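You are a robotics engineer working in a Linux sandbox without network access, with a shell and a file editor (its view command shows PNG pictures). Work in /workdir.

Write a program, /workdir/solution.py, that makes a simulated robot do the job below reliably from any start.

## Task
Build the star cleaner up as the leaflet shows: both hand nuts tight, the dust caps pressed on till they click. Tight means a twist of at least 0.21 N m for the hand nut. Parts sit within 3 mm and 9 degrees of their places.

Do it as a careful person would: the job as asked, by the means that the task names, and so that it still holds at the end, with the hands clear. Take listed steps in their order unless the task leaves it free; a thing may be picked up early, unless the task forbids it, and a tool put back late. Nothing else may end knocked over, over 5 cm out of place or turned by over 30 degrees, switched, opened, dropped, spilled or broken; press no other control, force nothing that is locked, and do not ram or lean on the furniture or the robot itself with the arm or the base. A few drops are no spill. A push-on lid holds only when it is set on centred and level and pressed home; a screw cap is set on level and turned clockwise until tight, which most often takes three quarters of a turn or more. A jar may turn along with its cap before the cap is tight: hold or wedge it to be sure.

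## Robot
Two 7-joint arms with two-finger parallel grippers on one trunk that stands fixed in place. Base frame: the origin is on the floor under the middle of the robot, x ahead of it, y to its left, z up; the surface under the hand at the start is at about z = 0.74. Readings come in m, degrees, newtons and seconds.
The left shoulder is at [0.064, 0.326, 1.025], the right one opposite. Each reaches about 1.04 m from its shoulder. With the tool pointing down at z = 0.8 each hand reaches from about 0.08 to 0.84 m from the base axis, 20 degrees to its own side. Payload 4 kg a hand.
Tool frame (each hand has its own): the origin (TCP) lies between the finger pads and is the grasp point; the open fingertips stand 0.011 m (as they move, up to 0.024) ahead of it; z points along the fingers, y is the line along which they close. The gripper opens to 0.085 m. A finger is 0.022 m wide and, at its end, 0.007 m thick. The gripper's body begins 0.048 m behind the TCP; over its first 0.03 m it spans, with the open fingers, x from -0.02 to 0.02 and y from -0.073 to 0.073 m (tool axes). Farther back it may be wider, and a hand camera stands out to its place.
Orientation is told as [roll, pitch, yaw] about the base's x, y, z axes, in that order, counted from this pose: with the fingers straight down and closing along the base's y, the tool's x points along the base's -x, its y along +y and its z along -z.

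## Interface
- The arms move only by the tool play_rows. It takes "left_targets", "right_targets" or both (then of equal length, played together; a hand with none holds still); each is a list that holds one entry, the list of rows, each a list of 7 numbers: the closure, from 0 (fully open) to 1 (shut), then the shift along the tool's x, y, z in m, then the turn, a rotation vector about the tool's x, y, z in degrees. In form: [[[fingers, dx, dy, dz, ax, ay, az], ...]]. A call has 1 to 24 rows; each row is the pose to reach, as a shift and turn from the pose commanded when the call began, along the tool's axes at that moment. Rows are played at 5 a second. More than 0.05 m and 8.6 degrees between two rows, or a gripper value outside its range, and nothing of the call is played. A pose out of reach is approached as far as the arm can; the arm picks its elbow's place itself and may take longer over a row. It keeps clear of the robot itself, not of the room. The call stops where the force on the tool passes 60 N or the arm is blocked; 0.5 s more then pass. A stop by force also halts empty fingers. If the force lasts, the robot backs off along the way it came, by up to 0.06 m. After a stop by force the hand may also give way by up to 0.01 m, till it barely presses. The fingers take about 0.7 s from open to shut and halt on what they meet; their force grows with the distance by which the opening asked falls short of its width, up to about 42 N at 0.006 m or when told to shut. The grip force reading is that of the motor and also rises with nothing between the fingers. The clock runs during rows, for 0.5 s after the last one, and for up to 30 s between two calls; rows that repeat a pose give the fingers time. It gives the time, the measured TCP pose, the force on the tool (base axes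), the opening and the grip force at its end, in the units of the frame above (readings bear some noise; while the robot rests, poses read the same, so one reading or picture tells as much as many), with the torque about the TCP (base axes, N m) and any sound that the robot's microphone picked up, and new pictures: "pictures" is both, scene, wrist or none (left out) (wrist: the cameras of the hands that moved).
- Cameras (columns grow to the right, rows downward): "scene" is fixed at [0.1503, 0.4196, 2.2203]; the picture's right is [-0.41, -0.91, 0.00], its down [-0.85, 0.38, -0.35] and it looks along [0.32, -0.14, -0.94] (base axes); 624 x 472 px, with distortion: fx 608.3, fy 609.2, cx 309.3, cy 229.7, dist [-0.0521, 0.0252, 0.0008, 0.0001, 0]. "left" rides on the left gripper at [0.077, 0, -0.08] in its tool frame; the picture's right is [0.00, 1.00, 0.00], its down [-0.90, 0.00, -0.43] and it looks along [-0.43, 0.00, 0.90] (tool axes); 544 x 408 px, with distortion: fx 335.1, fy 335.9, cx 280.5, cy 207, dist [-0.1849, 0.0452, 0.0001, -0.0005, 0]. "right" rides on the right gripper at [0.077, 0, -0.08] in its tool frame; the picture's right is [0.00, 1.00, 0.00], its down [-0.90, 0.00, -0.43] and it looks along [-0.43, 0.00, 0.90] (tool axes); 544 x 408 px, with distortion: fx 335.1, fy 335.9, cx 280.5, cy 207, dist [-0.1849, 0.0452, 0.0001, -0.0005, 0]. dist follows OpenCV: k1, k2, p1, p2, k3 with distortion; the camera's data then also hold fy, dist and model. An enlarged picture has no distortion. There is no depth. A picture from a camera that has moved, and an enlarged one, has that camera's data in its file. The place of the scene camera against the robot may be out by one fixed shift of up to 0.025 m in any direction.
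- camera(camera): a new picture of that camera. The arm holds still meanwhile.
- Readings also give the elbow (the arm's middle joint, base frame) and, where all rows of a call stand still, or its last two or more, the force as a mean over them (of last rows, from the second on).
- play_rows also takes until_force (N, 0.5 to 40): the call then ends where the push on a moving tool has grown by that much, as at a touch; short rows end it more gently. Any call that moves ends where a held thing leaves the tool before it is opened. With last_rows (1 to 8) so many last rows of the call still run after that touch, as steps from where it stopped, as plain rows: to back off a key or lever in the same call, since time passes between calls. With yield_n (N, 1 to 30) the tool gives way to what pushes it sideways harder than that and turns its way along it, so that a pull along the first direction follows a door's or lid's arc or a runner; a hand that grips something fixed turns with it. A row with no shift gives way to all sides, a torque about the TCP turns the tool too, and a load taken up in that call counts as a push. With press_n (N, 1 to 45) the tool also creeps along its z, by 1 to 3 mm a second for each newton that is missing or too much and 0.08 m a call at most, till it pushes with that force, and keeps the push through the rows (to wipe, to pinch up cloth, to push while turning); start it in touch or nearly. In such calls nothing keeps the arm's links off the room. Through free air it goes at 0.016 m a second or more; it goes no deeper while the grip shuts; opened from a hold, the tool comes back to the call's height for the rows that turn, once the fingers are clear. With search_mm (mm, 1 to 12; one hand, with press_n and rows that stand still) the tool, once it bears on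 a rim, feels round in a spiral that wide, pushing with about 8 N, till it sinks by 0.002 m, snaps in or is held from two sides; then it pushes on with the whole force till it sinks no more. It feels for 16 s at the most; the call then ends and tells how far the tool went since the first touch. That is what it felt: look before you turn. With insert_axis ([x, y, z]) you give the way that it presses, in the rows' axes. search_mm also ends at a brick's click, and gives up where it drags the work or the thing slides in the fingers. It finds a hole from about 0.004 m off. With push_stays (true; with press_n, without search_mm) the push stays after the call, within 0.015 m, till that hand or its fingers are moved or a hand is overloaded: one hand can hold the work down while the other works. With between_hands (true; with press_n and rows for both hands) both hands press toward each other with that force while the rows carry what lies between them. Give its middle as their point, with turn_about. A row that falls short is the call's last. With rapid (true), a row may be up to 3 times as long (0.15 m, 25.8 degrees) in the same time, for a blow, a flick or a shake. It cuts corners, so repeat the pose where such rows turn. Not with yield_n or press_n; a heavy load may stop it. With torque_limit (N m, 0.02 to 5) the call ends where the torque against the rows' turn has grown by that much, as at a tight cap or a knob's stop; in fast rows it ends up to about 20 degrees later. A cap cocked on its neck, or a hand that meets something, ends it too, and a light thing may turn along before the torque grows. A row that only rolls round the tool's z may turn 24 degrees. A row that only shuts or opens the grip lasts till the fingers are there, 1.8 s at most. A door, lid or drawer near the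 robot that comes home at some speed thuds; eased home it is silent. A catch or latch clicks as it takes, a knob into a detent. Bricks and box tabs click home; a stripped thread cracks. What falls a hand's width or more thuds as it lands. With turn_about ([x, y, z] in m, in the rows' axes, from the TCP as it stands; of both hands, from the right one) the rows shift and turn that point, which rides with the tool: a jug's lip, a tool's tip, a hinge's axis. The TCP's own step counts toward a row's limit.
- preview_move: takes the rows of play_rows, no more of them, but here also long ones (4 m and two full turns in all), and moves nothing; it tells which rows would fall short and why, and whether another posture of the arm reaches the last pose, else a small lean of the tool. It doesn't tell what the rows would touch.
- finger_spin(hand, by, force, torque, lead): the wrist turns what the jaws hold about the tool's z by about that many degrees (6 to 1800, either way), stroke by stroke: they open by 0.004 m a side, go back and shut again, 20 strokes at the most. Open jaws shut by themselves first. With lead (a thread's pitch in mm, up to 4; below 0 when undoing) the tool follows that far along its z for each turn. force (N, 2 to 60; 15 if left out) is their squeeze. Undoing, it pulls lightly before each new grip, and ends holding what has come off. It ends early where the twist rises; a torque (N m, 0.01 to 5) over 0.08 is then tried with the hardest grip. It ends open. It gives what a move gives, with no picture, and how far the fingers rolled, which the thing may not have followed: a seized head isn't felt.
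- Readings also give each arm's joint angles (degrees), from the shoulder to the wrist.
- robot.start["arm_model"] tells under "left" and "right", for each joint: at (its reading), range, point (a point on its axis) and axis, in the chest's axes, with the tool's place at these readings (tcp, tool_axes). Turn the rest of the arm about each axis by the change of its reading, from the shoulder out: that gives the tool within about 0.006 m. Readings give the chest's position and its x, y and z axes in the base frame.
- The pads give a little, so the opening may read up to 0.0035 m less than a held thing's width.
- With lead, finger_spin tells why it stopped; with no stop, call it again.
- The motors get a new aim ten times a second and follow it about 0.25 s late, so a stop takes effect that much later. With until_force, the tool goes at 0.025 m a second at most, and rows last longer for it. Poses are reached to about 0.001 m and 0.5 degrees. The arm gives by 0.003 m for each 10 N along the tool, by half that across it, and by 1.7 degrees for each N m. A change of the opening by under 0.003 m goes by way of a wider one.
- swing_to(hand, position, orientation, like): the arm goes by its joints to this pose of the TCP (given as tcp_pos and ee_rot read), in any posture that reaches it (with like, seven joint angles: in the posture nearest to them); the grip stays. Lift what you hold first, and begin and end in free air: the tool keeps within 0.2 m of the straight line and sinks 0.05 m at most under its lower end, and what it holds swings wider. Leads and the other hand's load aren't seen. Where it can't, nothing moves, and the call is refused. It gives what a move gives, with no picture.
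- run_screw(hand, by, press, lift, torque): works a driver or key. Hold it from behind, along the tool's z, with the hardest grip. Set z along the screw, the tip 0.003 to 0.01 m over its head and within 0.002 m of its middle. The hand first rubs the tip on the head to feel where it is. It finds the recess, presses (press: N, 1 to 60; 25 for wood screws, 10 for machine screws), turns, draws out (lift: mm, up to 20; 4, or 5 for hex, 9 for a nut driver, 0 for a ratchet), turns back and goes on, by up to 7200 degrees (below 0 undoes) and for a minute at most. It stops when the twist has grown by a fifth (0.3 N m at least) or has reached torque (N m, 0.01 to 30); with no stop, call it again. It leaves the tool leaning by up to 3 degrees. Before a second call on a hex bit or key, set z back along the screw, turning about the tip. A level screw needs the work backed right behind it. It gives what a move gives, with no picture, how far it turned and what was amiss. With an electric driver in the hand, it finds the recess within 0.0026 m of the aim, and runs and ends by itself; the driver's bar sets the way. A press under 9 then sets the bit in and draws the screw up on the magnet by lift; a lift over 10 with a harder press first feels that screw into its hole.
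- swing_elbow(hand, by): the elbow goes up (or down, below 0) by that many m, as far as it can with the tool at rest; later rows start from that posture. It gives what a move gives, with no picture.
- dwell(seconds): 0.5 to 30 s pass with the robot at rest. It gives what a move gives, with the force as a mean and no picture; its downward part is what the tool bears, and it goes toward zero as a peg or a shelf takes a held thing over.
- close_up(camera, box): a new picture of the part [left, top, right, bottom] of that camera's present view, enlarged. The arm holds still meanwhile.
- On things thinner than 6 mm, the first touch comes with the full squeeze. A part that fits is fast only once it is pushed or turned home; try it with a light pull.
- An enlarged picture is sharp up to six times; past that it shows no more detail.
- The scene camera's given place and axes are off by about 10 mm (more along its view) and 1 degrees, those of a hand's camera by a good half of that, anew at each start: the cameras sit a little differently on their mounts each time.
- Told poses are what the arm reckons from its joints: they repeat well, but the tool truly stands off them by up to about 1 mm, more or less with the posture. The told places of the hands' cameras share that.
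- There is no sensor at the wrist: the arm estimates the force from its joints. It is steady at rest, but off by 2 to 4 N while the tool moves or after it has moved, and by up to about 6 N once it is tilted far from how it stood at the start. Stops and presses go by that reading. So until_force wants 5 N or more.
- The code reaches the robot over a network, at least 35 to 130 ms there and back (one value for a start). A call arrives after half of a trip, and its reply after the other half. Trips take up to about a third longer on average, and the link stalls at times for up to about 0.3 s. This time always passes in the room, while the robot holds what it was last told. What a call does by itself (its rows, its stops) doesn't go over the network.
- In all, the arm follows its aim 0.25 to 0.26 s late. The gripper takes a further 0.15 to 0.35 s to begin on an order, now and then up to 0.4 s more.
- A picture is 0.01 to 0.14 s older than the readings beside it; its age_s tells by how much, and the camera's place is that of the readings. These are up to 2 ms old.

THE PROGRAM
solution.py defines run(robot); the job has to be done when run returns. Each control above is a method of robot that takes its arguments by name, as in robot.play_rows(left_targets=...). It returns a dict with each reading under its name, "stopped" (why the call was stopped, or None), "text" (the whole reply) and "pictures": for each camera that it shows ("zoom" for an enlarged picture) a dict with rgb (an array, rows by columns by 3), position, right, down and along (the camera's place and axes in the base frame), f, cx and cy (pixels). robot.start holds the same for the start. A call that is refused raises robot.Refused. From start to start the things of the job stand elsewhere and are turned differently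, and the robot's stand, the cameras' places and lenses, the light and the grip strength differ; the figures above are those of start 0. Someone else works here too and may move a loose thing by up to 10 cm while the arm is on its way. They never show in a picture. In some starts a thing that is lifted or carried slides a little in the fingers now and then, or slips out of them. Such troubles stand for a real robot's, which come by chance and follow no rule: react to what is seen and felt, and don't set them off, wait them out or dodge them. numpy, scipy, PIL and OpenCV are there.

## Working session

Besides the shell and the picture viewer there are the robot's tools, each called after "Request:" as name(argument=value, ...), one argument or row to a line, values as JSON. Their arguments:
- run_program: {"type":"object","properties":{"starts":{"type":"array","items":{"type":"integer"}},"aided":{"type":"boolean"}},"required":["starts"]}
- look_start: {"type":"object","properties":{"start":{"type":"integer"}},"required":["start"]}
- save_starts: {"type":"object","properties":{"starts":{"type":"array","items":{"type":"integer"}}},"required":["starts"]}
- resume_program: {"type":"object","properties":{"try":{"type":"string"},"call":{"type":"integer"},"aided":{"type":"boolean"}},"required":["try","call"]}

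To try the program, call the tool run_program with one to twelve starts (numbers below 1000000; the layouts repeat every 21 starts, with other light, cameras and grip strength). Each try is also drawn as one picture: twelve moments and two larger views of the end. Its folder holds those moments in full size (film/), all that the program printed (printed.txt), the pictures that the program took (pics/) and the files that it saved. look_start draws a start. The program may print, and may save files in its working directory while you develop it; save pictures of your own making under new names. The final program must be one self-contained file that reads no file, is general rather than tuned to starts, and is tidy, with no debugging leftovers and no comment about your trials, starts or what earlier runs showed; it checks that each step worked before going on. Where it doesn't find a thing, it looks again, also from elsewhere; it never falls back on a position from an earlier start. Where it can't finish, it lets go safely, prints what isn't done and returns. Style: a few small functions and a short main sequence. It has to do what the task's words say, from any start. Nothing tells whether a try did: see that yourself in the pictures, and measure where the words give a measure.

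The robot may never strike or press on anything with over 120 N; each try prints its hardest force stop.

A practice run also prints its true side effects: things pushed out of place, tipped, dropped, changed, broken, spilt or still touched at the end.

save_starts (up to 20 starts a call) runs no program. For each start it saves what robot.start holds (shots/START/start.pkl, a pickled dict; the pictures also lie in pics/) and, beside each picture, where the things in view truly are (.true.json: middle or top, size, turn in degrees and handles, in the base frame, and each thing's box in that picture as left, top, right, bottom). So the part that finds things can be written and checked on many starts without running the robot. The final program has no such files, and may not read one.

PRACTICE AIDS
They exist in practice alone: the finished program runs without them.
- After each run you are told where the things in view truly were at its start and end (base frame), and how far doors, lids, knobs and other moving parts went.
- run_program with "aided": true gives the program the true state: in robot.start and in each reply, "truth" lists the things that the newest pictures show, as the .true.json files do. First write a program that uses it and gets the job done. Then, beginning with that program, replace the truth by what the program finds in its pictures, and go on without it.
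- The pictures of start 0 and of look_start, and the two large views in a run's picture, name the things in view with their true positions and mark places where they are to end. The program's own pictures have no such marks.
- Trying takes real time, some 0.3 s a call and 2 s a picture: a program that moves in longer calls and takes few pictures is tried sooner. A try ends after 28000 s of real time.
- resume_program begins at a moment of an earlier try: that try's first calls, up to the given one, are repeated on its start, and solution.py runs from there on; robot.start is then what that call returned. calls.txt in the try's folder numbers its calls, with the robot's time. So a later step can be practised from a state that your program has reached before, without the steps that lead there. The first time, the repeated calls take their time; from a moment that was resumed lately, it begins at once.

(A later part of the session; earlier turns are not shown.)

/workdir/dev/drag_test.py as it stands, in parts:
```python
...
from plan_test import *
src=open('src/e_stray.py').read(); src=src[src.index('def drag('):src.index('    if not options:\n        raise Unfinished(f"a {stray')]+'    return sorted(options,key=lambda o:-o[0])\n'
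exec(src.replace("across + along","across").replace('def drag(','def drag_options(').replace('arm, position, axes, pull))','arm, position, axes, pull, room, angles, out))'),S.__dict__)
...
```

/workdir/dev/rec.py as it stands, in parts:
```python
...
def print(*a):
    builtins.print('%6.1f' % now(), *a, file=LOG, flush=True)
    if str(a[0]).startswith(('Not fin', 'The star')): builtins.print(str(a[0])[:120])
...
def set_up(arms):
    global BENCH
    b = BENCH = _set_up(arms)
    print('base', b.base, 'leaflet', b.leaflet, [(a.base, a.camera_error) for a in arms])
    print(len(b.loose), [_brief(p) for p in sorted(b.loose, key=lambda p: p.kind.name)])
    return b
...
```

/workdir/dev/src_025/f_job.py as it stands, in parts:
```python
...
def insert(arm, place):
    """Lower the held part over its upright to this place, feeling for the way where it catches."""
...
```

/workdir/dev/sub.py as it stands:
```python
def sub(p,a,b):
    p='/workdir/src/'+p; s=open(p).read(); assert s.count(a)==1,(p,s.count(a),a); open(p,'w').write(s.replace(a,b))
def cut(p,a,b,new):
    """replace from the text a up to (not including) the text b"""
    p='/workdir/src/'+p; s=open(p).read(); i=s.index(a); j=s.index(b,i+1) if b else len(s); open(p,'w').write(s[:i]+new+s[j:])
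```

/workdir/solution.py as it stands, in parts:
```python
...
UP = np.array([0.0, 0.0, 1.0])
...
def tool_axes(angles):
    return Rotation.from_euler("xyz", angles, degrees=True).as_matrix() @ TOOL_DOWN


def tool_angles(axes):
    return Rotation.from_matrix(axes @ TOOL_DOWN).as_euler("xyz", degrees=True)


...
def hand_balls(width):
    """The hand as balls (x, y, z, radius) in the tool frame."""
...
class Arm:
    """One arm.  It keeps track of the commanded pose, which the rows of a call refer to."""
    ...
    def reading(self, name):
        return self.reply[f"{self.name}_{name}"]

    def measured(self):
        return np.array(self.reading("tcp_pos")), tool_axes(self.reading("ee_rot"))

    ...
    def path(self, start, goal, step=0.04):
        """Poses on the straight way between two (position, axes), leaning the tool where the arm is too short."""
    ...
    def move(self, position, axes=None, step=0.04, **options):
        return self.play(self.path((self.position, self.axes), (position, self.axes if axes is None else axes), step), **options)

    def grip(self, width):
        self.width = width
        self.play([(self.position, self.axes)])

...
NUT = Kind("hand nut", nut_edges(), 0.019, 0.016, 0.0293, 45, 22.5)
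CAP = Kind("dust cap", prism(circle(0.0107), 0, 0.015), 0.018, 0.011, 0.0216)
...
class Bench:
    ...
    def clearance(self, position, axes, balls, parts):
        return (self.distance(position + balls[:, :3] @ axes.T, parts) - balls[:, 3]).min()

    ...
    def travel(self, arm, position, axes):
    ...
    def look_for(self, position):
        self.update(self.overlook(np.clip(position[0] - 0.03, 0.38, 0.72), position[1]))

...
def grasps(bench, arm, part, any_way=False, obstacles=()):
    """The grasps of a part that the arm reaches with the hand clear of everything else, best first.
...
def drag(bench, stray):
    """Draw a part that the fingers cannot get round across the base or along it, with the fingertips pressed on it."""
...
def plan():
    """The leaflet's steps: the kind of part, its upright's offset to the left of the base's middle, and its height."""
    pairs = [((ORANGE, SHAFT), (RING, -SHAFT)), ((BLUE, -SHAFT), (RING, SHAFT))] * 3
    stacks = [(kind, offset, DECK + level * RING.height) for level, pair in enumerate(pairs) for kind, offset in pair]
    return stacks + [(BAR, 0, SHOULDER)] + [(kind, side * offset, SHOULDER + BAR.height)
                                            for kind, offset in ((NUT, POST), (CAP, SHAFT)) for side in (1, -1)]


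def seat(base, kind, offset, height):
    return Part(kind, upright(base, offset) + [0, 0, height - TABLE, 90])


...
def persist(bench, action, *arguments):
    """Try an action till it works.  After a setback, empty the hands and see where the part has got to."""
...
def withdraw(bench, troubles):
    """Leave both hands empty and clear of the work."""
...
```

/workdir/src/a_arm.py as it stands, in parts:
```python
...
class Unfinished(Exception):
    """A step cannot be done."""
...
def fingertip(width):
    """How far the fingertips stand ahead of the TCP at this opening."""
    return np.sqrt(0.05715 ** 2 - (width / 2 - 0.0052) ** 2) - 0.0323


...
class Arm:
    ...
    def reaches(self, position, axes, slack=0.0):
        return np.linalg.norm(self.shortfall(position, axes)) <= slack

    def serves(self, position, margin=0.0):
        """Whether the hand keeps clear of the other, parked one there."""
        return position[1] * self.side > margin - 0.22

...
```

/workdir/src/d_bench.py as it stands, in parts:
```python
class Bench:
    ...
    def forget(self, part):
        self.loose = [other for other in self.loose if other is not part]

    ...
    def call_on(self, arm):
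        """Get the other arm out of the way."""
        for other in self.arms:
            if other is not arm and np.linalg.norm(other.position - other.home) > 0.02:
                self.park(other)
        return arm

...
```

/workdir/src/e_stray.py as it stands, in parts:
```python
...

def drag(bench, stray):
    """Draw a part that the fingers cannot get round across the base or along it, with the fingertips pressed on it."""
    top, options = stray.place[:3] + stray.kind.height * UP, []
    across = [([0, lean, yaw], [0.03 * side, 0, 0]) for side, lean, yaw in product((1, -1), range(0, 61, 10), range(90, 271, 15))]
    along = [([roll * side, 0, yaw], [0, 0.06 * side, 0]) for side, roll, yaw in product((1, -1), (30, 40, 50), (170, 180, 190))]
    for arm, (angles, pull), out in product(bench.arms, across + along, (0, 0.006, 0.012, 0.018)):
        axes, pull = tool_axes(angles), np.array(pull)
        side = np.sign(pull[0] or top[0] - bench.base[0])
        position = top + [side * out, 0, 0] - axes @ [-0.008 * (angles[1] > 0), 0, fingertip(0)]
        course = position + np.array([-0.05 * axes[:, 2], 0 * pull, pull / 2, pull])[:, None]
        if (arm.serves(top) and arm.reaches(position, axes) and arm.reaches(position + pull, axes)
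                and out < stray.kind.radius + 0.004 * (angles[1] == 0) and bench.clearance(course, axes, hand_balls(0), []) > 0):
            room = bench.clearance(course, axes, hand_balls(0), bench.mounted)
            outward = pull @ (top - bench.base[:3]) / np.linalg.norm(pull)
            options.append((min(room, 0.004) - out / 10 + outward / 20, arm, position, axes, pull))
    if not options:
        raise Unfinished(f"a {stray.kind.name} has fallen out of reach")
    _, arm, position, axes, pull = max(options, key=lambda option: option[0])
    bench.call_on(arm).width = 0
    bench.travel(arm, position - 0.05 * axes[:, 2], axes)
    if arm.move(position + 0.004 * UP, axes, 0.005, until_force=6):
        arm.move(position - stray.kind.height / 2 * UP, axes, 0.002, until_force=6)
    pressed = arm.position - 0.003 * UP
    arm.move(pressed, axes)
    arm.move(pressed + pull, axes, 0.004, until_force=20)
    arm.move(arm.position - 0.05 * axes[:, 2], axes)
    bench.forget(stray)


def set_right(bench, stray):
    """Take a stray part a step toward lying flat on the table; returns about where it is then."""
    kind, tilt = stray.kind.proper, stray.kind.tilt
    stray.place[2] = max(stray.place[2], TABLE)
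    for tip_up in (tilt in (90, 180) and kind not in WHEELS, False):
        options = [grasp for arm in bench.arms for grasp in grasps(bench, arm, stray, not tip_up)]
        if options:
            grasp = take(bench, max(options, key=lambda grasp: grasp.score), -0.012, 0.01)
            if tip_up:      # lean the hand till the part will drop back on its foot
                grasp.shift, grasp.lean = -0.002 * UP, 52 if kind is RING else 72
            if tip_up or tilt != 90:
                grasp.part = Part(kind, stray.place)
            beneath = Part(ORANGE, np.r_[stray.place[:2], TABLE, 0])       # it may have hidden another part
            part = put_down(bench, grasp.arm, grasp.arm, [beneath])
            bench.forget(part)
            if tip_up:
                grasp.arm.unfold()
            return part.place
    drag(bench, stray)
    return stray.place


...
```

```bash
cd /workdir; for s in 110 111 113 115; do echo == $s; grep -n "DROP\|> drag\|Not fin\|The star" runs/028_start$s/log.txt | cut -c1-150 | head -20; done; awk 'length>130' src/*.py | wc -l; awk 'length>120' src/*.py | wc -l;  awk 'length>140' src/*.py | wc -l
```

```text
== 110
181: 642.6 DROP hand nut [0.074  0.0202 0.0497]
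227: 977.7 DROP hand nut [0.0739 0.0602 0.0502]
273:1310.2 DROP dust cap [0.0733 0.0401 0.0501]
312:1432.3 DROP dust cap [0.0739 0.0002 0.0497]
340:1503.6 The star cleaner is built.
== 111
192: 694.4 DROP hand nut [ 0.074  -0.0205  0.0501]
228: 984.3 > drag  hand nut[0.7481, -0.1416, 0.74, 22.7226] q1.00
248:1052.8 > drag  hand nut[0.7469, -0.1426, 0.74, 23.7474] q1.00
276:1150.9 > drag  hand nut[0.7469, -0.1454, 0.74, 21.1806] q1.00
376:1479.6 > drag  hand nut[0.7456, -0.1479, 0.74, 24.4374] q1.00
473:1798.7 > drag  hand nut[0.7447, -0.1502, 0.74, 21.25] q0.88
572:2126.1 > drag  hand nut[0.7443, -0.1513, 0.74, 18.75] q0.89
750:2706.0 > drag  hand nut[0.7436, -0.1528, 0.74, 21.25] q0.96
853:3054.3 > drag  hand nut[0.7427, -0.1573, 0.74, 18.75] q0.91
1031:3647.7 > drag  hand nut[0.7438, -0.1578, 0.74, 20.625] q0.95
1133:3991.8 > drag  hand nut[0.7437, -0.1638, 0.74, 19.375] q0.91
1234:4310.2 > drag  hand nut[0.7437, -0.1661, 0.74, 19.375] q0.90
1237:4338.3 > drag  hand nut[0.7428, -0.1684, 0.74, 20.625] q0.91
1240:4356.7 > drag  hand nut[0.7429, -0.1776, 0.74, 19.375] q0.88
1243:4375.2 > drag  hand nut[0.7426, -0.1791, 0.74, 19.375] q0.86
1246:4393.8 > drag  hand nut[0.7428, -0.1806, 0.74, 16.25] q0.89
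1251:4412.2 > drag  hand nut[0.7428, -0.1862, 0.74, 18.125] q0.88
1254:4430.9 > drag  hand nut[0.7428, -0.1877, 0.74, 20.0] q0.89
1257:4449.0 > drag  hand nut[0.7431, -0.193, 0.74, 15.625] q0.84
1260:4467.0 > drag  hand nut[0.7426, -0.1978, 0.74, 16.25] q0.94
== 113
178: 688.1 DROP hand nut [0.074  0.0199 0.0646]
393:1559.8 DROP hand nut [ 0.0746 -0.0604  0.0501]
420:1639.9 > drag  hand nut[0.7484, -0.0778, 0.74, 23.9624] q0.94
529:2139.4 DROP dust cap [0.0735 0.0002 0.0651]
542:2155.4 > drag  dust cap[0.7539, -0.0164, 0.74, 0.0] q1.00
545:2200.3 > drag  dust cap[0.7522, -0.0181, 0.74, 0.0] q1.00
548:2235.4 > drag  dust cap[0.7515, -0.0143, 0.74, 0.0] q1.00
551:2270.6 > drag  dust cap[0.7506, -0.01, 0.74, 0.0] q1.00
554:2306.0 > drag  dust cap[0.7494, -0.0081, 0.74, 0.0] q1.00
559:2341.6 > drag  dust cap[0.7489, -0.0057, 0.74, 0.0] q1.00
562:2377.0 > drag  dust cap[0.7481, -0.001, 0.74, 0.0] q1.00
565:2412.4 > drag  dust cap[0.7556, -0.0002, 0.74, 0.0] q1.00
568:2447.4 > drag  dust cap[0.7549, 0.0003, 0.74, 0.0] q1.00
571:2474.3 > drag  dust cap[0.7556, 0.0101, 0.74, 0.0] q1.00
576:2497.0 > drag  dust cap[0.7549, 0.0129, 0.74, 0.0] q1.00
628:2658.5 The star cleaner is built.
== 115
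182: 696.6 DROP hand nut [0.0744 0.0197 0.0753]
225:1059.9 > drag  hand nut[0.767, -0.0841, 0.74, 40.452] q1.00
238:1133.8 DROP hand nut [ 0.0741 -0.0599  0.05  ]
251:1151.2 > drag  hand nut[0.7494, -0.1319, 0.74, 20.6256] q1.00
254:1182.2 > drag  hand nut[0.7492, -0.1305, 0.74, -15.625] q0.87
257:1201.3 > drag  hand nut[0.7516, -0.1319, 0.74, 19.375] q0.87
285:1471.2 DROP dust cap [ 0.0736 -0.0399  0.0495]
314:1543.4 > drag  dust cap[0.7479, -0.1112, 0.74, 0.0] q1.00
317:1559.7 > drag  dust cap[0.7474, -0.1111, 0.74, 0.0] q1.00
320:1574.0 > drag  dust cap[0.7474, -0.1109, 0.74, 0.0] q1.00
323:1588.4 > drag  dust cap[0.7476, -0.1111, 0.74, 0.0] q1.00
326:1602.9 > drag  dust cap[0.7476, -0.1111, 0.74, 0.0] q1.00
331:1617.6 > drag  dust cap[0.7474, -0.1109, 0.74, 0.0] q1.00
334:1632.0 > drag  dust cap[0.7474, -0.1111, 0.74, 0.0] q1.00
337:1646.5 > drag  dust cap[0.7476, -0.1111, 0.74, 0.0] q1.00
340:1660.8 > drag  dust cap[0.7476, -0.1111, 0.74, 0.0] q1.00
343:1675.3 > drag  dust cap[0.7478, -0.1114, 0.74, 0.0] q1.00
348:1690.0 > drag  dust cap[0.7476, -0.1109, 0.74, 0.0] q1.00
351:1704.7 > drag  dust cap[0.7476, -0.1111, 0.74, 0.0] q1.00
354:1719.3 > drag  dust cap[0.7474, -0.1111, 0.74, 0.0] q1.00
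6
25
0
```

```bash
cd /workdir; cat > dev/x_drag.py <<'E'


# practice only: try the drag with pretended stacks
def _run(robot):
    bench = set_up([Arm(robot, "left", 1), Arm(robot, "right", -1)])
    bench.mounted = [seat(bench.base, *s) for s in plan()[:13]]
    for kind, off in ((NUT, 0.02), (CAP, 0.04)):
        arm = bench.arms[int(bench.base[1] < 0)]
        try:
            persist(bench, fetch, arm, kind)
            y = bench.base[1] + arm.side * off
            for z in np.arange(0.77, 0.95, 0.005):
                p, a = arm.path((arm.position, arm.axes), (np.array([bench.base[0] + 0.074, y, z]), tool_axes([0, 0, 180])))[-1]
                if bench.clearance(p, a, hand_balls(arm.grasp.width + 0.012), []) > 0.004: break
            bench.travel(arm, p, a)
            print('DROP', kind.name, arm.position - bench.base[:3])
            arm.grip(arm.grasp.width + 0.012); arm.grasp = None; arm.move(arm.position + 0.1 * UP)
            bench.look_for(p)
            part = min((q for q in bench.loose if q.kind is kind), key=lambda q: np.linalg.norm(q.place[:2] - p[:2]))
            for _ in range(5):
                print('PART', part.place, [len(grasps(bench, a, part, True)) for a in bench.arms])
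                if np.linalg.norm(part.place[:2] - p[:2]) > 0.15 or any(grasps(bench, a, part, True) for a in bench.arms): break
                drag(bench, part)
                bench.look_for(part.place)
                old = part
                part = min((q for q in bench.loose if q.kind is kind), key=lambda q: np.linalg.norm(q.place[:2] - old.place[:2]))
        except (Setback, Unfinished) as e:
            print('ERR', e)
    withdraw(bench, (Setback, Unfinished))
_p0 = Arm.play
def _p1(self, poses, **o):
    ok = _p0(self, poses, **o)
    if 'drag' in [f.name for f in traceback.extract_stack()]: print('   dragplay', ok, o, self.measured()[0], np.round(tool_angles(self.axes)), self.reading('contact_force'))
    return ok
Arm.play = _p1
E
cat src/*.py dev/rec.py dev/x_drag.py > solution.py; python3 -c "import ast;ast.parse(open('solution.py').read())"
```

```text
(no output)
```

Request:
run_program(
  starts=[111,113,115],
)

```text
start 111: the program ran to its end; ended at 348 s after 130 calls; force stops 0; side effects: none; picture: runs/029_start111/film.png
truly, at the start (base frame, m): orange star wheel middle [0.506, 0.109, 0.747], turned -165.0 degrees; spacer ring middle [0.557, -0.262, 0.747], turned 119.0 degrees; blue star wheel middle [0.541, -0.08, 0.747], turned 141.0 degrees; spacer ring middle [0.622, 0.175, 0.747], turned -20.0 degrees; orange star wheel middle [0.641, 0.062, 0.747], turned 107.0 degrees; spacer ring middle [0.526, -0.183, 0.747], turned 62.0 degrees; blue star wheel middle [0.647, -0.334, 0.747], turned 170.0 degrees; spacer ring middle [0.785, -0.262, 0.747], turned 151.0 degrees; orange star wheel middle [0.58, 0.275, 0.747], turned -31.0 degrees; spacer ring middle [0.774, -0.105, 0.747], turned -130.0 degrees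; blue star wheel middle [0.328, -0.31, 0.747], turned 69.0 degrees; spacer ring middle [0.399, 0.028, 0.747], turned -30.0 degrees; bridge bar middle [0.762, 0.137, 0.746], turned 77.0 degrees; hand nut middle [0.629, -0.485, 0.749], turned -8.0 degrees; dust cap middle [0.66, -0.539, 0.749], turned -168.0 degrees; hand nut middle [0.742, -0.396, 0.749], turned 140.0 degrees
truly, at the end (base frame, m): orange star wheel middle [0.506, 0.109, 0.747], turned -165.0 degrees; spacer ring middle [0.557, -0.262, 0.747], turned 119.0 degrees; blue star wheel middle [0.541, -0.08, 0.747], turned 141.0 degrees; spacer ring middle [0.622, 0.175, 0.747], turned -20.0 degrees; orange star wheel middle [0.641, 0.062, 0.747], turned 107.0 degrees; spacer ring middle [0.526, -0.183, 0.747], turned 62.0 degrees; blue star wheel middle [0.647, -0.334, 0.747], turned 170.0 degrees; spacer ring middle [0.785, -0.262, 0.747], turned 151.0 degrees; orange star wheel middle [0.58, 0.275, 0.747], turned -31.0 degrees; spacer ring middle [0.777, -0.103, 0.747], turned -132.0 degrees; blue star wheel middle [0.328, -0.31, 0.747], turned 69.0 degrees; spacer ring middle [0.399, 0.028, 0.747], turned -30.0 degrees; bridge bar middle [0.762, 0.137, 0.746], turned 77.0 degrees; hand nut middle [0.747, -0.108, 0.749], turned 22.0 degrees; dust cap middle [0.751, -0.165, 0.749], turned -154.0 degrees; hand nut middle [0.742, -0.396, 0.749], turned 140.0 degrees

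start 113: the program ran to its end; ended at 341 s after 136 calls; force stops 0; side effects: none; picture: runs/029_start113/film.png
truly, at the start (base frame, m): orange star wheel middle [0.491, 0.17, 0.747], turned -78.0 degrees; spacer ring middle [0.387, -0.182, 0.747], turned -145.0 degrees; blue star wheel middle [0.502, -0.392, 0.747], turned 150.0 degrees; spacer ring middle [0.381, -0.097, 0.747], turned 20.0 degrees; orange star wheel middle [0.638, 0.282, 0.747], turned -152.0 degrees; spacer ring middle [0.512, -0.089, 0.747], turned 172.0 degrees; blue star wheel middle [0.675, -0.261, 0.747], turned -59.0 degrees; spacer ring middle [0.579, -0.201, 0.747], turned -67.0 degrees; orange star wheel middle [0.516, 0.332, 0.747], turned 85.0 degrees; spacer ring middle [0.454, -0.045, 0.747], turned -133.0 degrees; blue star wheel middle [0.645, -0.41, 0.747], turned 83.0 degrees; spacer ring middle [0.585, 0.106, 0.747], turned -27.0 degrees; bridge bar middle [0.767, 0.298, 0.746], turned -89.0 degrees; hand nut middle [0.56, 0.005, 0.749], turned -80.0 degrees; dust cap middle [0.774, -0.243, 0.749], turned -90.0 degrees; hand nut middle [0.913, -0.315, 0.749], turned -85.0 degrees
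truly, at the end (base frame, m): orange star wheel middle [0.491, 0.17, 0.747], turned -78.0 degrees; spacer ring middle [0.387, -0.182, 0.747], turned -145.0 degrees; blue star wheel middle [0.502, -0.392, 0.747], turned 150.0 degrees; spacer ring middle [0.381, -0.097, 0.747], turned 20.0 degrees; orange star wheel middle [0.638, 0.282, 0.747], turned -152.0 degrees; spacer ring middle [0.512, -0.089, 0.747], turned 172.0 degrees; blue star wheel middle [0.675, -0.261, 0.747], turned -59.0 degrees; spacer ring middle [0.579, -0.201, 0.747], turned -67.0 degrees; orange star wheel middle [0.516, 0.332, 0.747], turned 85.0 degrees; spacer ring middle [0.454, -0.045, 0.747], turned -133.0 degrees; blue star wheel middle [0.645, -0.41, 0.747], turned 83.0 degrees; spacer ring middle [0.585, 0.106, 0.747], turned -27.0 degrees; bridge bar middle [0.767, 0.298, 0.746], turned -89.0 degrees; hand nut middle [0.743, -0.063, 0.749], turned 160.0 degrees; dust cap middle [0.758, -0.219, 0.749], turned -78.0 degrees; hand nut middle [0.913, -0.315, 0.749], turned -85.0 degrees

start 115: the program ran to its end; ended at 347 s after 130 calls; force stops 0; side effects: none; picture: runs/029_start115/film.png
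truly, at the start (base frame, m): orange star wheel middle [0.451, 0.007, 0.747], turned 177.0 degrees; spacer ring middle [0.567, 0.055, 0.747], turned -16.0 degrees; blue star wheel middle [0.547, -0.33, 0.747], turned -97.0 degrees; spacer ring middle [0.422, -0.173, 0.747], turned -139.0 degrees; orange star wheel middle [0.575, 0.142, 0.747], turned 2.0 degrees; spacer ring middle [0.536, -0.015, 0.747], turned 65.0 degrees; blue star wheel middle [0.549, -0.196, 0.747], turned -177.0 degrees; spacer ring middle [0.544, -0.426, 0.747], turned -173.0 degrees; orange star wheel middle [0.677, 0.26, 0.747], turned 75.0 degrees; spacer ring middle [0.572, -0.07, 0.747], turned 163.0 degrees; blue star wheel middle [0.625, -0.526, 0.747], turned -50.0 degrees; spacer ring middle [0.459, -0.305, 0.747], turned 98.0 degrees; bridge bar middle [0.812, 0.338, 0.746], turned 72.0 degrees; hand nut middle [0.83, -0.281, 0.749], turned -24.0 degrees; dust cap middle [0.669, -0.245, 0.749], turned -131.0 degrees; hand nut middle [0.708, -0.347, 0.749], turned 138.0 degrees
truly, at the end (base frame, m): orange star wheel middle [0.451, 0.007, 0.747], turned 177.0 degrees; spacer ring middle [0.567, 0.055, 0.747], turned -16.0 degrees; blue star wheel middle [0.547, -0.33, 0.747], turned -97.0 degrees; spacer ring middle [0.422, -0.173, 0.747], turned -139.0 degrees; orange star wheel middle [0.575, 0.142, 0.747], turned 2.0 degrees; spacer ring middle [0.536, -0.015, 0.747], turned 65.0 degrees; blue star wheel middle [0.549, -0.196, 0.747], turned -177.0 degrees; spacer ring middle [0.544, -0.426, 0.747], turned -173.0 degrees; orange star wheel middle [0.677, 0.26, 0.747], turned 75.0 degrees; spacer ring middle [0.572, -0.07, 0.747], turned 163.0 degrees; blue star wheel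 middle [0.625, -0.526, 0.747], turned -50.0 degrees; spacer ring middle [0.459, -0.305, 0.747], turned 98.0 degrees; bridge bar middle [0.812, 0.338, 0.746], turned 72.0 degrees; hand nut middle [0.83, -0.281, 0.749], turned -24.0 degrees; dust cap middle [0.77, -0.111, 0.749], turned -161.0 degrees; hand nut middle [0.748, -0.067, 0.753], turned 161.0 degrees
```

```bash
cd /workdir; for s in 111 113 115; do echo == $s; grep "DROP\|PART\|ERR\|dragplay False\|dragplay True {'" runs/029_start$s/log.txt | cut -c1-170 | head -44; done
```

```text
== 111
 203.3 DROP hand nut [ 0.0747 -0.0202  0.0304]
 209.6 PART [ 0.7423 -0.3962  0.74    4.375 ] [0, 170]
 228.2 DROP dust cap [ 0.0734 -0.0397  0.0299]
 233.9 PART [ 0.7474 -0.1632  0.74    0.    ] [0, 0]
 244.4    dragplay True {'until_force': 6} [ 0.7498 -0.1757  0.7832] [ -30.    0. -170.] [-1.8, -0.6, 0.6]
 246.2    dragplay False {'until_force': 6} [ 0.7503 -0.1759  0.7806] [ -30.    0. -170.] [-0.9, 0.6, 1.5]
 251.1    dragplay True {'until_force': 20} [ 0.7499 -0.2354  0.7769] [ -30.   -0. -170.] [-1.0, 1.4, -0.8]
 255.7 PART [ 0.7477 -0.1634  0.74    0.    ] [0, 0]
 265.3    dragplay True {'until_force': 6} [ 0.7502 -0.1763  0.7835] [ -30.    0. -170.] [-1.5, -0.1, -0.1]
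 267.0    dragplay False {'until_force': 6} [ 0.7506 -0.1756  0.7806] [ -30.   -0. -170.] [-1.1, 2.9, -0.4]
 272.0    dragplay True {'until_force': 20} [ 0.7494 -0.2356  0.7767] [ -30.   -0. -170.] [-2.5, -0.2, 0.6]
 276.6 PART [ 0.7491 -0.1654  0.74    0.    ] [0, 0]
 286.3    dragplay True {'until_force': 6} [ 0.7509 -0.1777  0.7838] [ -30.   -0. -170.] [-1.2, 0.2, 0.3]
 288.0    dragplay False {'until_force': 6} [ 0.7514 -0.1778  0.7808] [ -30.    0. -170.] [-1.1, 1.1, 0.7]
 293.0    dragplay True {'until_force': 20} [ 0.7512 -0.2378  0.7771] [ -30.   -0. -170.] [-1.7, 0.8, -2.1]
 297.9 PART [ 0.7498 -0.1651  0.74    0.    ] [0, 0]
 308.1    dragplay True {'until_force': 6} [ 0.752  -0.1776  0.7834] [ -30.    0. -170.] [0.4, 2.4, -0.5]
 309.8    dragplay False {'until_force': 6} [ 0.7523 -0.1777  0.7806] [ -30.    0. -170.] [0.7, 1.7, 1.7]
 314.8    dragplay True {'until_force': 20} [ 0.7517 -0.2378  0.7768] [ -30.    0. -170.] [-1.6, 0.8, -0.7]
 319.5 PART [ 0.7504 -0.1656  0.74    0.    ] [0, 0]
 328.8    dragplay True {'until_force': 6} [ 0.7525 -0.1779  0.7834] [ -30.    0. -170.] [-0.2, -1.0, -1.5]
 330.5    dragplay False {'until_force': 6} [ 0.7531 -0.1778  0.7808] [ -30.    0. -170.] [-0.3, -1.5, 1.1]
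 335.5    dragplay True {'until_force': 20} [ 0.7527 -0.238   0.7771] [ -30.   -0. -170.] [-0.7, 0.5, 0.7]
== 113
 199.0 DROP hand nut [ 0.0742 -0.0199  0.0303]
 204.9 PART [  0.7465  -0.0383   0.74   -19.375 ] [0, 0]
 215.0    dragplay True {'until_force': 6} [ 0.7485 -0.0504  0.7841] [ -30.   -0. -170.] [0.3, -2.4, 0.7]
 216.6    dragplay False {'until_force': 6} [ 0.7491 -0.0503  0.7818] [ -30.    0. -170.] [-0.1, -2.0, 2.2]
 221.3    dragplay True {'until_force': 20} [ 0.7486 -0.1102  0.7777] [ -30.   -0. -170.] [0.3, -1.5, -0.4]
 225.8 PART [  0.7424  -0.0294   0.74   -15.625 ] [0, 0]
 235.4    dragplay True {'until_force': 6} [ 0.7457 -0.0448  0.7815] [ -40.    0. -170.] [0.5, -1.9, -0.4]
 237.0    dragplay False {'until_force': 6} [ 0.7458 -0.0447  0.78  ] [ -40.    0. -170.] [0.5, -2.4, 1.1]
 241.9    dragplay True {'until_force': 20} [ 0.7471 -0.1057  0.7793] [ -40.    0. -170.] [2.1, -2.6, 4.6]
 246.5 PART [  0.7433  -0.0785   0.74   -13.75  ] [0, 0]
 256.2    dragplay True {'until_force': 6} [ 0.7452 -0.0907  0.7842] [ -30.    0. -170.] [-0.9, -2.1, -0.1]
 258.0    dragplay False {'until_force': 6} [ 0.746  -0.0903  0.7818] [ -30.    0. -170.] [-1.0, -2.3, 0.0]
 262.9    dragplay True {'until_force': 20} [ 0.7455 -0.1503  0.7781] [ -30.   -0. -170.] [-0.3, -1.9, -0.5]
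 267.3 PART [  0.7437  -0.0718   0.74   -11.875 ] [0, 0]
 276.7    dragplay True {'until_force': 6} [ 0.7457 -0.0837  0.7839] [ -30.    0. -170.] [0.2, -1.9, -0.5]
 278.4    dragplay False {'until_force': 6} [ 0.7462 -0.0839  0.7817] [ -30.   -0. -170.] [-0.4, -1.6, 0.4]
 283.3    dragplay True {'until_force': 20} [ 0.7461 -0.144   0.7783] [ -30.    0. -170.] [0.9, -0.3, 0.5]
 287.6 PART [  0.7448  -0.0653   0.74   -11.25  ] [0, 0]
 297.6    dragplay True {'until_force': 6} [ 0.7566 -0.0748  0.7867] [  0.  40. -90.] [-1.2, -2.5, -0.5]
 299.3    dragplay False {'until_force': 6} [ 0.7564 -0.0755  0.7843] [  0.  40. -90.] [-1.0, -3.0, 0.9]
 302.6    dragplay True {'until_force': 20} [ 0.7855 -0.0756  0.78  ] [ -0.  40. -90.] [1.1, -1.4, -0.6]
 324.7 ERR the right arm did not get through
== 115
 207.0 DROP hand nut [ 0.074  -0.0202  0.031 ]
 213.0 PART [ 0.7464 -0.0929  0.74   -9.375 ] [0, 0]
 223.4    dragplay True {'until_force': 6} [ 0.7526 -0.1052  0.784 ] [-30.   0. 180.] [0.8, 0.8, -0.7]
 225.4    dragplay False {'until_force': 6} [ 0.7529 -0.1052  0.7819] [ -30.    0. -180.] [0.1, 1.8, -0.7]
 230.5    dragplay True {'until_force': 20} [ 0.7533 -0.1651  0.7783] [ -30.    0. -180.] [0.4, 1.4, -1.5]
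 235.2 PART [ 0.7474 -0.087   0.74   20.625 ] [0, 0]
 244.9    dragplay True {'until_force': 6} [ 0.7531 -0.0992  0.7844] [-30.  -0. 180.] [-0.4, 0.7, -3.5]
 246.8    dragplay False {'until_force': 6} [ 0.7535 -0.0988  0.7819] [ -30.   -0. -180.] [-0.7, 1.9, -1.9]
 251.8    dragplay True {'until_force': 20} [ 0.7529 -0.1594  0.7787] [-30.  -0. 180.] [0.9, 1.4, -3.3]
 256.5 PART [  0.7468  -0.0771   0.74   -18.75  ] [0, 0]
 276.4    dragplay True {'until_force': 6} [ 0.7469 -0.0583  0.7786] [  50.    0. -180.] [-2.4, 1.8, 0.4]
 278.1    dragplay False {'until_force': 6} [ 0.7474 -0.0584  0.7786] [  50.    0. -180.] [-1.6, 1.6, 0.4]
 283.0    dragplay True {'until_force': 20} [0.7469 0.0021 0.7749] [  50.   -0. -180.] [-2.9, 0.6, 1.0]
 295.8 PART [ 0.8305 -0.2821  0.74   20.625 ] [0, 58]
 312.5 DROP dust cap [ 0.074  -0.0402  0.0299]
 318.3 PART [ 0.7483 -0.112   0.74    0.    ] [0, 0]
 327.9    dragplay True {'until_force': 6} [ 0.7575 -0.1132  0.787 ] [ -0.  10. 150.] [1.1, 1.0, -1.1]
 330.0    dragplay False {'until_force': 6} [ 0.7578 -0.1137  0.7834] [ -0.  10. 150.] [1.1, 1.3, 0.3]
 333.5    dragplay True {'until_force': 20} [ 0.7885 -0.1134  0.7837] [ -0.  10. 150.] [1.5, 1.8, 3.2]
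 338.0 PART [ 0.7695 -0.1116  0.74    0.    ] [0, 7]
```

```bash
cd /workdir; python3 - <<'E'
import sys; sys.path.insert(0,'dev')
from sub import *
cut('e_stray.py','def drag(','def set_right(','''def strokes(bench, stray):
    """Ways for the shut fingers to draw a part: the tool's angles, where the fingertips begin, and their way."""
    foot, kind = stray.place[:3], stray.kind
    for side, out in product((1, -1), (0, 0.006, 0.012, 0.018)):
        for lean, yaw in product(range(0, 61, 10), range(90, 271, 15)):         # across the base, pressed on the part
            if out < kind.radius + 0.004 * (lean == 0):
                edge = tool_axes([0, lean, yaw])[:, 0] * 0.008 * (lean > 0)
                yield [0, lean, yaw], foot + edge + [side * out, 0, kind.height], np.array([0.03 * side, 0, 0]), out
        for roll, yaw in product((30, 40, 50), (170, 180, 190)):                # along the base, hooked behind it
            behind = kind.radius + 0.012 + kind.height * np.tan(np.radians(roll))
            if out < kind.radius:
                start = foot + [np.sign(foot[0] - bench.base[0]) * out, -side * behind, 0.009]
                yield [roll * side, 0, yaw], start, np.array([0, side * (behind + 0.04), 0]), out


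def drag(bench, stray):
    """Draw a part that the fingers cannot get round away from the work."""
    options = []
    for arm, (angles, start, pull, off_centre) in product(bench.arms, strokes(bench, stray)):
        axes = tool_axes(angles)
        position = start - fingertip(0) * axes[:, 2]
        course = position + np.array([-0.05 * axes[:, 2], 0 * pull, pull / 2, pull])[:, None]
        if (arm.serves(start) and arm.reaches(position, axes) and arm.reaches(position + pull, axes)
                and bench.clearance(course, axes, hand_balls(0), []) > 0):
            room = bench.clearance(course, axes, hand_balls(0), bench.mounted)
            outward = pull @ (stray.place - bench.base)[:3] / np.linalg.norm(pull)
            options.append((min(room, 0.004) - off_centre / 10 + outward / 20, arm, position, axes, pull))
    if not options:
        raise Unfinished(f"a {stray.kind.name} has fallen out of reach")
    _, arm, position, axes, pull = max(options, key=lambda option: option[0])
    bench.call_on(arm).width = 0
    bench.travel(arm, position - 0.05 * axes[:, 2], axes)
    arm.move(position, axes, 0.005, until_force=6)
    if pull[0]:
        arm.move(position - stray.kind.height / 2 * UP, axes, 0.002, until_force=6)
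        arm.move(arm.position - 0.003 * UP)
    arm.move(arm.position + pull, axes, 0.004, until_force=20)
    arm.move(arm.position - 0.05 * axes[:, 2], axes)
    bench.forget(stray)


''')
E
sed -n 205,260p runs/029_start113/log.txt | cut -c1-250 | tail -25
```

```text
(no output)
```

```bash
cd /workdir; grep -n "ERR" runs/029_start113/log.txt; grep -B14 "ERR" runs/029_start113/log.txt | cut -c1-330; cat src/*.py dev/rec.py dev/x_drag.py > solution.py; python3 -c "import ast;ast.parse(open('solution.py').read())"
```

```text
104: 324.7 ERR the right arm did not get through
 294.8    dragplay True {} [ 0.7568 -0.1074  0.821 ] [  0.  40. -90.] [-1.0, -2.3, -0.5]
 297.6    dragplay True {'until_force': 6} [ 0.7566 -0.0748  0.7867] [  0.  40. -90.] [-1.2, -2.5, -0.5]
 299.3   play right False {'until_force': 6} ["stopped in row 6 (right hand): the force on the tool changed by as much as was asked; the commanded pose now lies on the row's line, as far along as the tool got"] aim [ 0.7568 -0.075   0.7735] at [ 0.7564 -0.0755  0.7843] [-1.0, -3.0, 0.9] 0.0 [-8.4, 85.2, -66.6, 34.9, 28.6, 68.1, 
 299.3    dragplay False {'until_force': 6} [ 0.7564 -0.0755  0.7843] [  0.  40. -90.] [-1.0, -3.0, 0.9]
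 300.3    dragplay True {} [ 0.7569 -0.0753  0.7843] [  0.  40. -90.] [-1.5, -3.1, 3.5]
 302.6    dragplay True {'until_force': 20} [ 0.7855 -0.0756  0.78  ] [ -0.  40. -90.] [1.1, -1.4, -0.6]
 303.8    dragplay True {} [ 0.7861 -0.1081  0.8185] [ -0.  40. -90.] [0.4, -2.6, 0.3]
 307.4   view 34 overlook right [ 0.681 -0.08   1.045] [  -0.   25. -158.] [4.3, 37.1, -34.8, 65.7, 26.9, 58.6, -16.3]
 307.4 > pick  G(right dust cap[0.7727, -0.2427, 0.74, 0.0] q1.00 yaw 180 lean 0 room 0.016 sh [0. 0. 0.] sc 0.0198)
 312.9   view 35 look_again right [ 0.773 -0.242  0.847] [  -0.    0. -180.] [4.6, 74.7, -23.2, 13.5, 22.1, 92.8, -9.6]
 312.9 > take  G(right dust cap[0.7729, -0.2431, 0.74, 0.0] q1.00 yaw 180 lean 0 room 0.016 sh [0. 0. 0.] sc 0.0198)
 320.4 < pick G(right dust cap[0.7729, -0.2431, 0.74, 0.0] q1.00 yaw 180 lean 0 room 0.016 sh [0. 0. 0.] sc 0.0198)
 323.5   play right False {} [] aim [ 0.7472 -0.0596  0.77  ] at [ 0.7502 -0.0591  0.7864] [-3.4, -2.2, 19.4] 0.022 [20.1, 80.6, -18.8, 10.5, 19.0, 87.0, -23.6]
 324.7   play right False {} [] aim [ 0.7502 -0.0591  0.8264] at [ 0.7477 -0.0594  0.8094] [-0.7, -0.9, 0.2] 0.022 [18.6, 76.7, -24.2, 16.3, 23.8, 85.1, -25.4]
 324.7 ERR the right arm did not get through
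```

Request:
run_program(
  starts=[111,113,115],
)

```text
start 111: the program ran to its end; ended at 299 s after 112 calls; force stops 0; side effects: none; picture: runs/030_start111/film.png
truly, at the start (base frame, m): orange star wheel middle [0.506, 0.109, 0.747], turned -165.0 degrees; spacer ring middle [0.557, -0.262, 0.747], turned 119.0 degrees; blue star wheel middle [0.541, -0.08, 0.747], turned 141.0 degrees; spacer ring middle [0.622, 0.175, 0.747], turned -20.0 degrees; orange star wheel middle [0.641, 0.062, 0.747], turned 107.0 degrees; spacer ring middle [0.526, -0.183, 0.747], turned 62.0 degrees; blue star wheel middle [0.647, -0.334, 0.747], turned 170.0 degrees; spacer ring middle [0.785, -0.262, 0.747], turned 151.0 degrees; orange star wheel middle [0.58, 0.275, 0.747], turned -31.0 degrees; spacer ring middle [0.774, -0.105, 0.747], turned -130.0 degrees; blue star wheel middle [0.328, -0.31, 0.747], turned 69.0 degrees; spacer ring middle [0.399, 0.028, 0.747], turned -30.0 degrees; bridge bar middle [0.762, 0.137, 0.746], turned 77.0 degrees; hand nut middle [0.629, -0.485, 0.749], turned -8.0 degrees; dust cap middle [0.66, -0.539, 0.749], turned -168.0 degrees; hand nut middle [0.742, -0.396, 0.749], turned 140.0 degrees
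truly, at the end (base frame, m): orange star wheel middle [0.506, 0.109, 0.747], turned -165.0 degrees; spacer ring middle [0.557, -0.262, 0.747], turned 119.0 degrees; blue star wheel middle [0.541, -0.08, 0.747], turned 141.0 degrees; spacer ring middle [0.622, 0.175, 0.747], turned -20.0 degrees; orange star wheel middle [0.641, 0.062, 0.747], turned 107.0 degrees; spacer ring middle [0.526, -0.183, 0.747], turned 62.0 degrees; blue star wheel middle [0.647, -0.334, 0.747], turned 170.0 degrees; spacer ring middle [0.785, -0.262, 0.747], turned 151.0 degrees; orange star wheel middle [0.58, 0.275, 0.747], turned -31.0 degrees; spacer ring middle [0.787, -0.082, 0.747], turned -151.0 degrees; blue star wheel middle [0.328, -0.31, 0.747], turned 69.0 degrees; spacer ring middle [0.399, 0.028, 0.747], turned -30.0 degrees; bridge bar middle [0.762, 0.137, 0.746], turned 77.0 degrees; hand nut middle [0.808, -0.112, 0.749], turned -109.0 degrees; dust cap middle [0.749, -0.235, 0.749], turned -158.0 degrees; hand nut middle [0.742, -0.396, 0.749], turned 140.0 degrees

start 113: the program ran to its end; ended at 356 s after 141 calls; force stops 0; side effects: none; picture: runs/030_start113/film.png
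truly, at the start (base frame, m): orange star wheel middle [0.491, 0.17, 0.747], turned -78.0 degrees; spacer ring middle [0.387, -0.182, 0.747], turned -145.0 degrees; blue star wheel middle [0.502, -0.392, 0.747], turned 150.0 degrees; spacer ring middle [0.381, -0.097, 0.747], turned 20.0 degrees; orange star wheel middle [0.638, 0.282, 0.747], turned -152.0 degrees; spacer ring middle [0.512, -0.089, 0.747], turned 172.0 degrees; blue star wheel middle [0.675, -0.261, 0.747], turned -59.0 degrees; spacer ring middle [0.579, -0.201, 0.747], turned -67.0 degrees; orange star wheel middle [0.516, 0.332, 0.747], turned 85.0 degrees; spacer ring middle [0.454, -0.045, 0.747], turned -133.0 degrees; blue star wheel middle [0.645, -0.41, 0.747], turned 83.0 degrees; spacer ring middle [0.585, 0.106, 0.747], turned -27.0 degrees; bridge bar middle [0.767, 0.298, 0.746], turned -89.0 degrees; hand nut middle [0.56, 0.005, 0.749], turned -80.0 degrees; dust cap middle [0.774, -0.243, 0.749], turned -90.0 degrees; hand nut middle [0.913, -0.315, 0.749], turned -85.0 degrees
truly, at the end (base frame, m): orange star wheel middle [0.491, 0.17, 0.747], turned -78.0 degrees; spacer ring middle [0.387, -0.182, 0.747], turned -145.0 degrees; blue star wheel middle [0.502, -0.392, 0.747], turned 150.0 degrees; spacer ring middle [0.381, -0.097, 0.747], turned 20.0 degrees; orange star wheel middle [0.638, 0.282, 0.747], turned -152.0 degrees; spacer ring middle [0.512, -0.089, 0.747], turned 172.0 degrees; blue star wheel middle [0.675, -0.261, 0.747], turned -59.0 degrees; spacer ring middle [0.579, -0.201, 0.747], turned -67.0 degrees; orange star wheel middle [0.516, 0.332, 0.747], turned 85.0 degrees; spacer ring middle [0.454, -0.045, 0.747], turned -133.0 degrees; blue star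 wheel middle [0.645, -0.41, 0.747], turned 83.0 degrees; spacer ring middle [0.585, 0.106, 0.747], turned -27.0 degrees; bridge bar middle [0.767, 0.298, 0.746], turned -89.0 degrees; hand nut middle [0.781, -0.044, 0.749], turned 155.0 degrees; dust cap middle [0.748, -0.142, 0.749], turned -85.0 degrees; hand nut middle [0.913, -0.315, 0.749], turned -85.0 degrees

start 115: the program ran to its end; ended at 287 s after 112 calls; force stops 1, the hardest at 60 N; side effects: none; picture: runs/030_start115/film.png
truly, at the start (base frame, m): orange star wheel middle [0.451, 0.007, 0.747], turned 177.0 degrees; spacer ring middle [0.567, 0.055, 0.747], turned -16.0 degrees; blue star wheel middle [0.547, -0.33, 0.747], turned -97.0 degrees; spacer ring middle [0.422, -0.173, 0.747], turned -139.0 degrees; orange star wheel middle [0.575, 0.142, 0.747], turned 2.0 degrees; spacer ring middle [0.536, -0.015, 0.747], turned 65.0 degrees; blue star wheel middle [0.549, -0.196, 0.747], turned -177.0 degrees; spacer ring middle [0.544, -0.426, 0.747], turned -173.0 degrees; orange star wheel middle [0.677, 0.26, 0.747], turned 75.0 degrees; spacer ring middle [0.572, -0.07, 0.747], turned 163.0 degrees; blue star wheel middle [0.625, -0.526, 0.747], turned -50.0 degrees; spacer ring middle [0.459, -0.305, 0.747], turned 98.0 degrees; bridge bar middle [0.812, 0.338, 0.746], turned 72.0 degrees; hand nut middle [0.83, -0.281, 0.749], turned -24.0 degrees; dust cap middle [0.669, -0.245, 0.749], turned -131.0 degrees; hand nut middle [0.708, -0.347, 0.749], turned 138.0 degrees
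truly, at the end (base frame, m): orange star wheel middle [0.451, 0.007, 0.747], turned 177.0 degrees; spacer ring middle [0.567, 0.055, 0.747], turned -16.0 degrees; blue star wheel middle [0.547, -0.33, 0.747], turned -97.0 degrees; spacer ring middle [0.422, -0.173, 0.747], turned -139.0 degrees; orange star wheel middle [0.575, 0.142, 0.747], turned 2.0 degrees; spacer ring middle [0.536, -0.015, 0.747], turned 65.0 degrees; blue star wheel middle [0.549, -0.196, 0.747], turned -177.0 degrees; spacer ring middle [0.544, -0.426, 0.747], turned -173.0 degrees; orange star wheel middle [0.677, 0.26, 0.747], turned 75.0 degrees; spacer ring middle [0.572, -0.07, 0.747], turned 163.0 degrees; blue star wheel middle [0.625, -0.526, 0.747], turned -50.0 degrees; spacer ring middle [0.459, -0.305, 0.747], turned 98.0 degrees; bridge bar middle [0.812, 0.338, 0.746], turned 72.0 degrees; hand nut middle [0.83, -0.281, 0.749], turned -24.0 degrees; dust cap middle [0.74, -0.271, 0.749], turned -156.0 degrees; hand nut middle [0.76, -0.09, 0.755], turned 91.0 degrees
```

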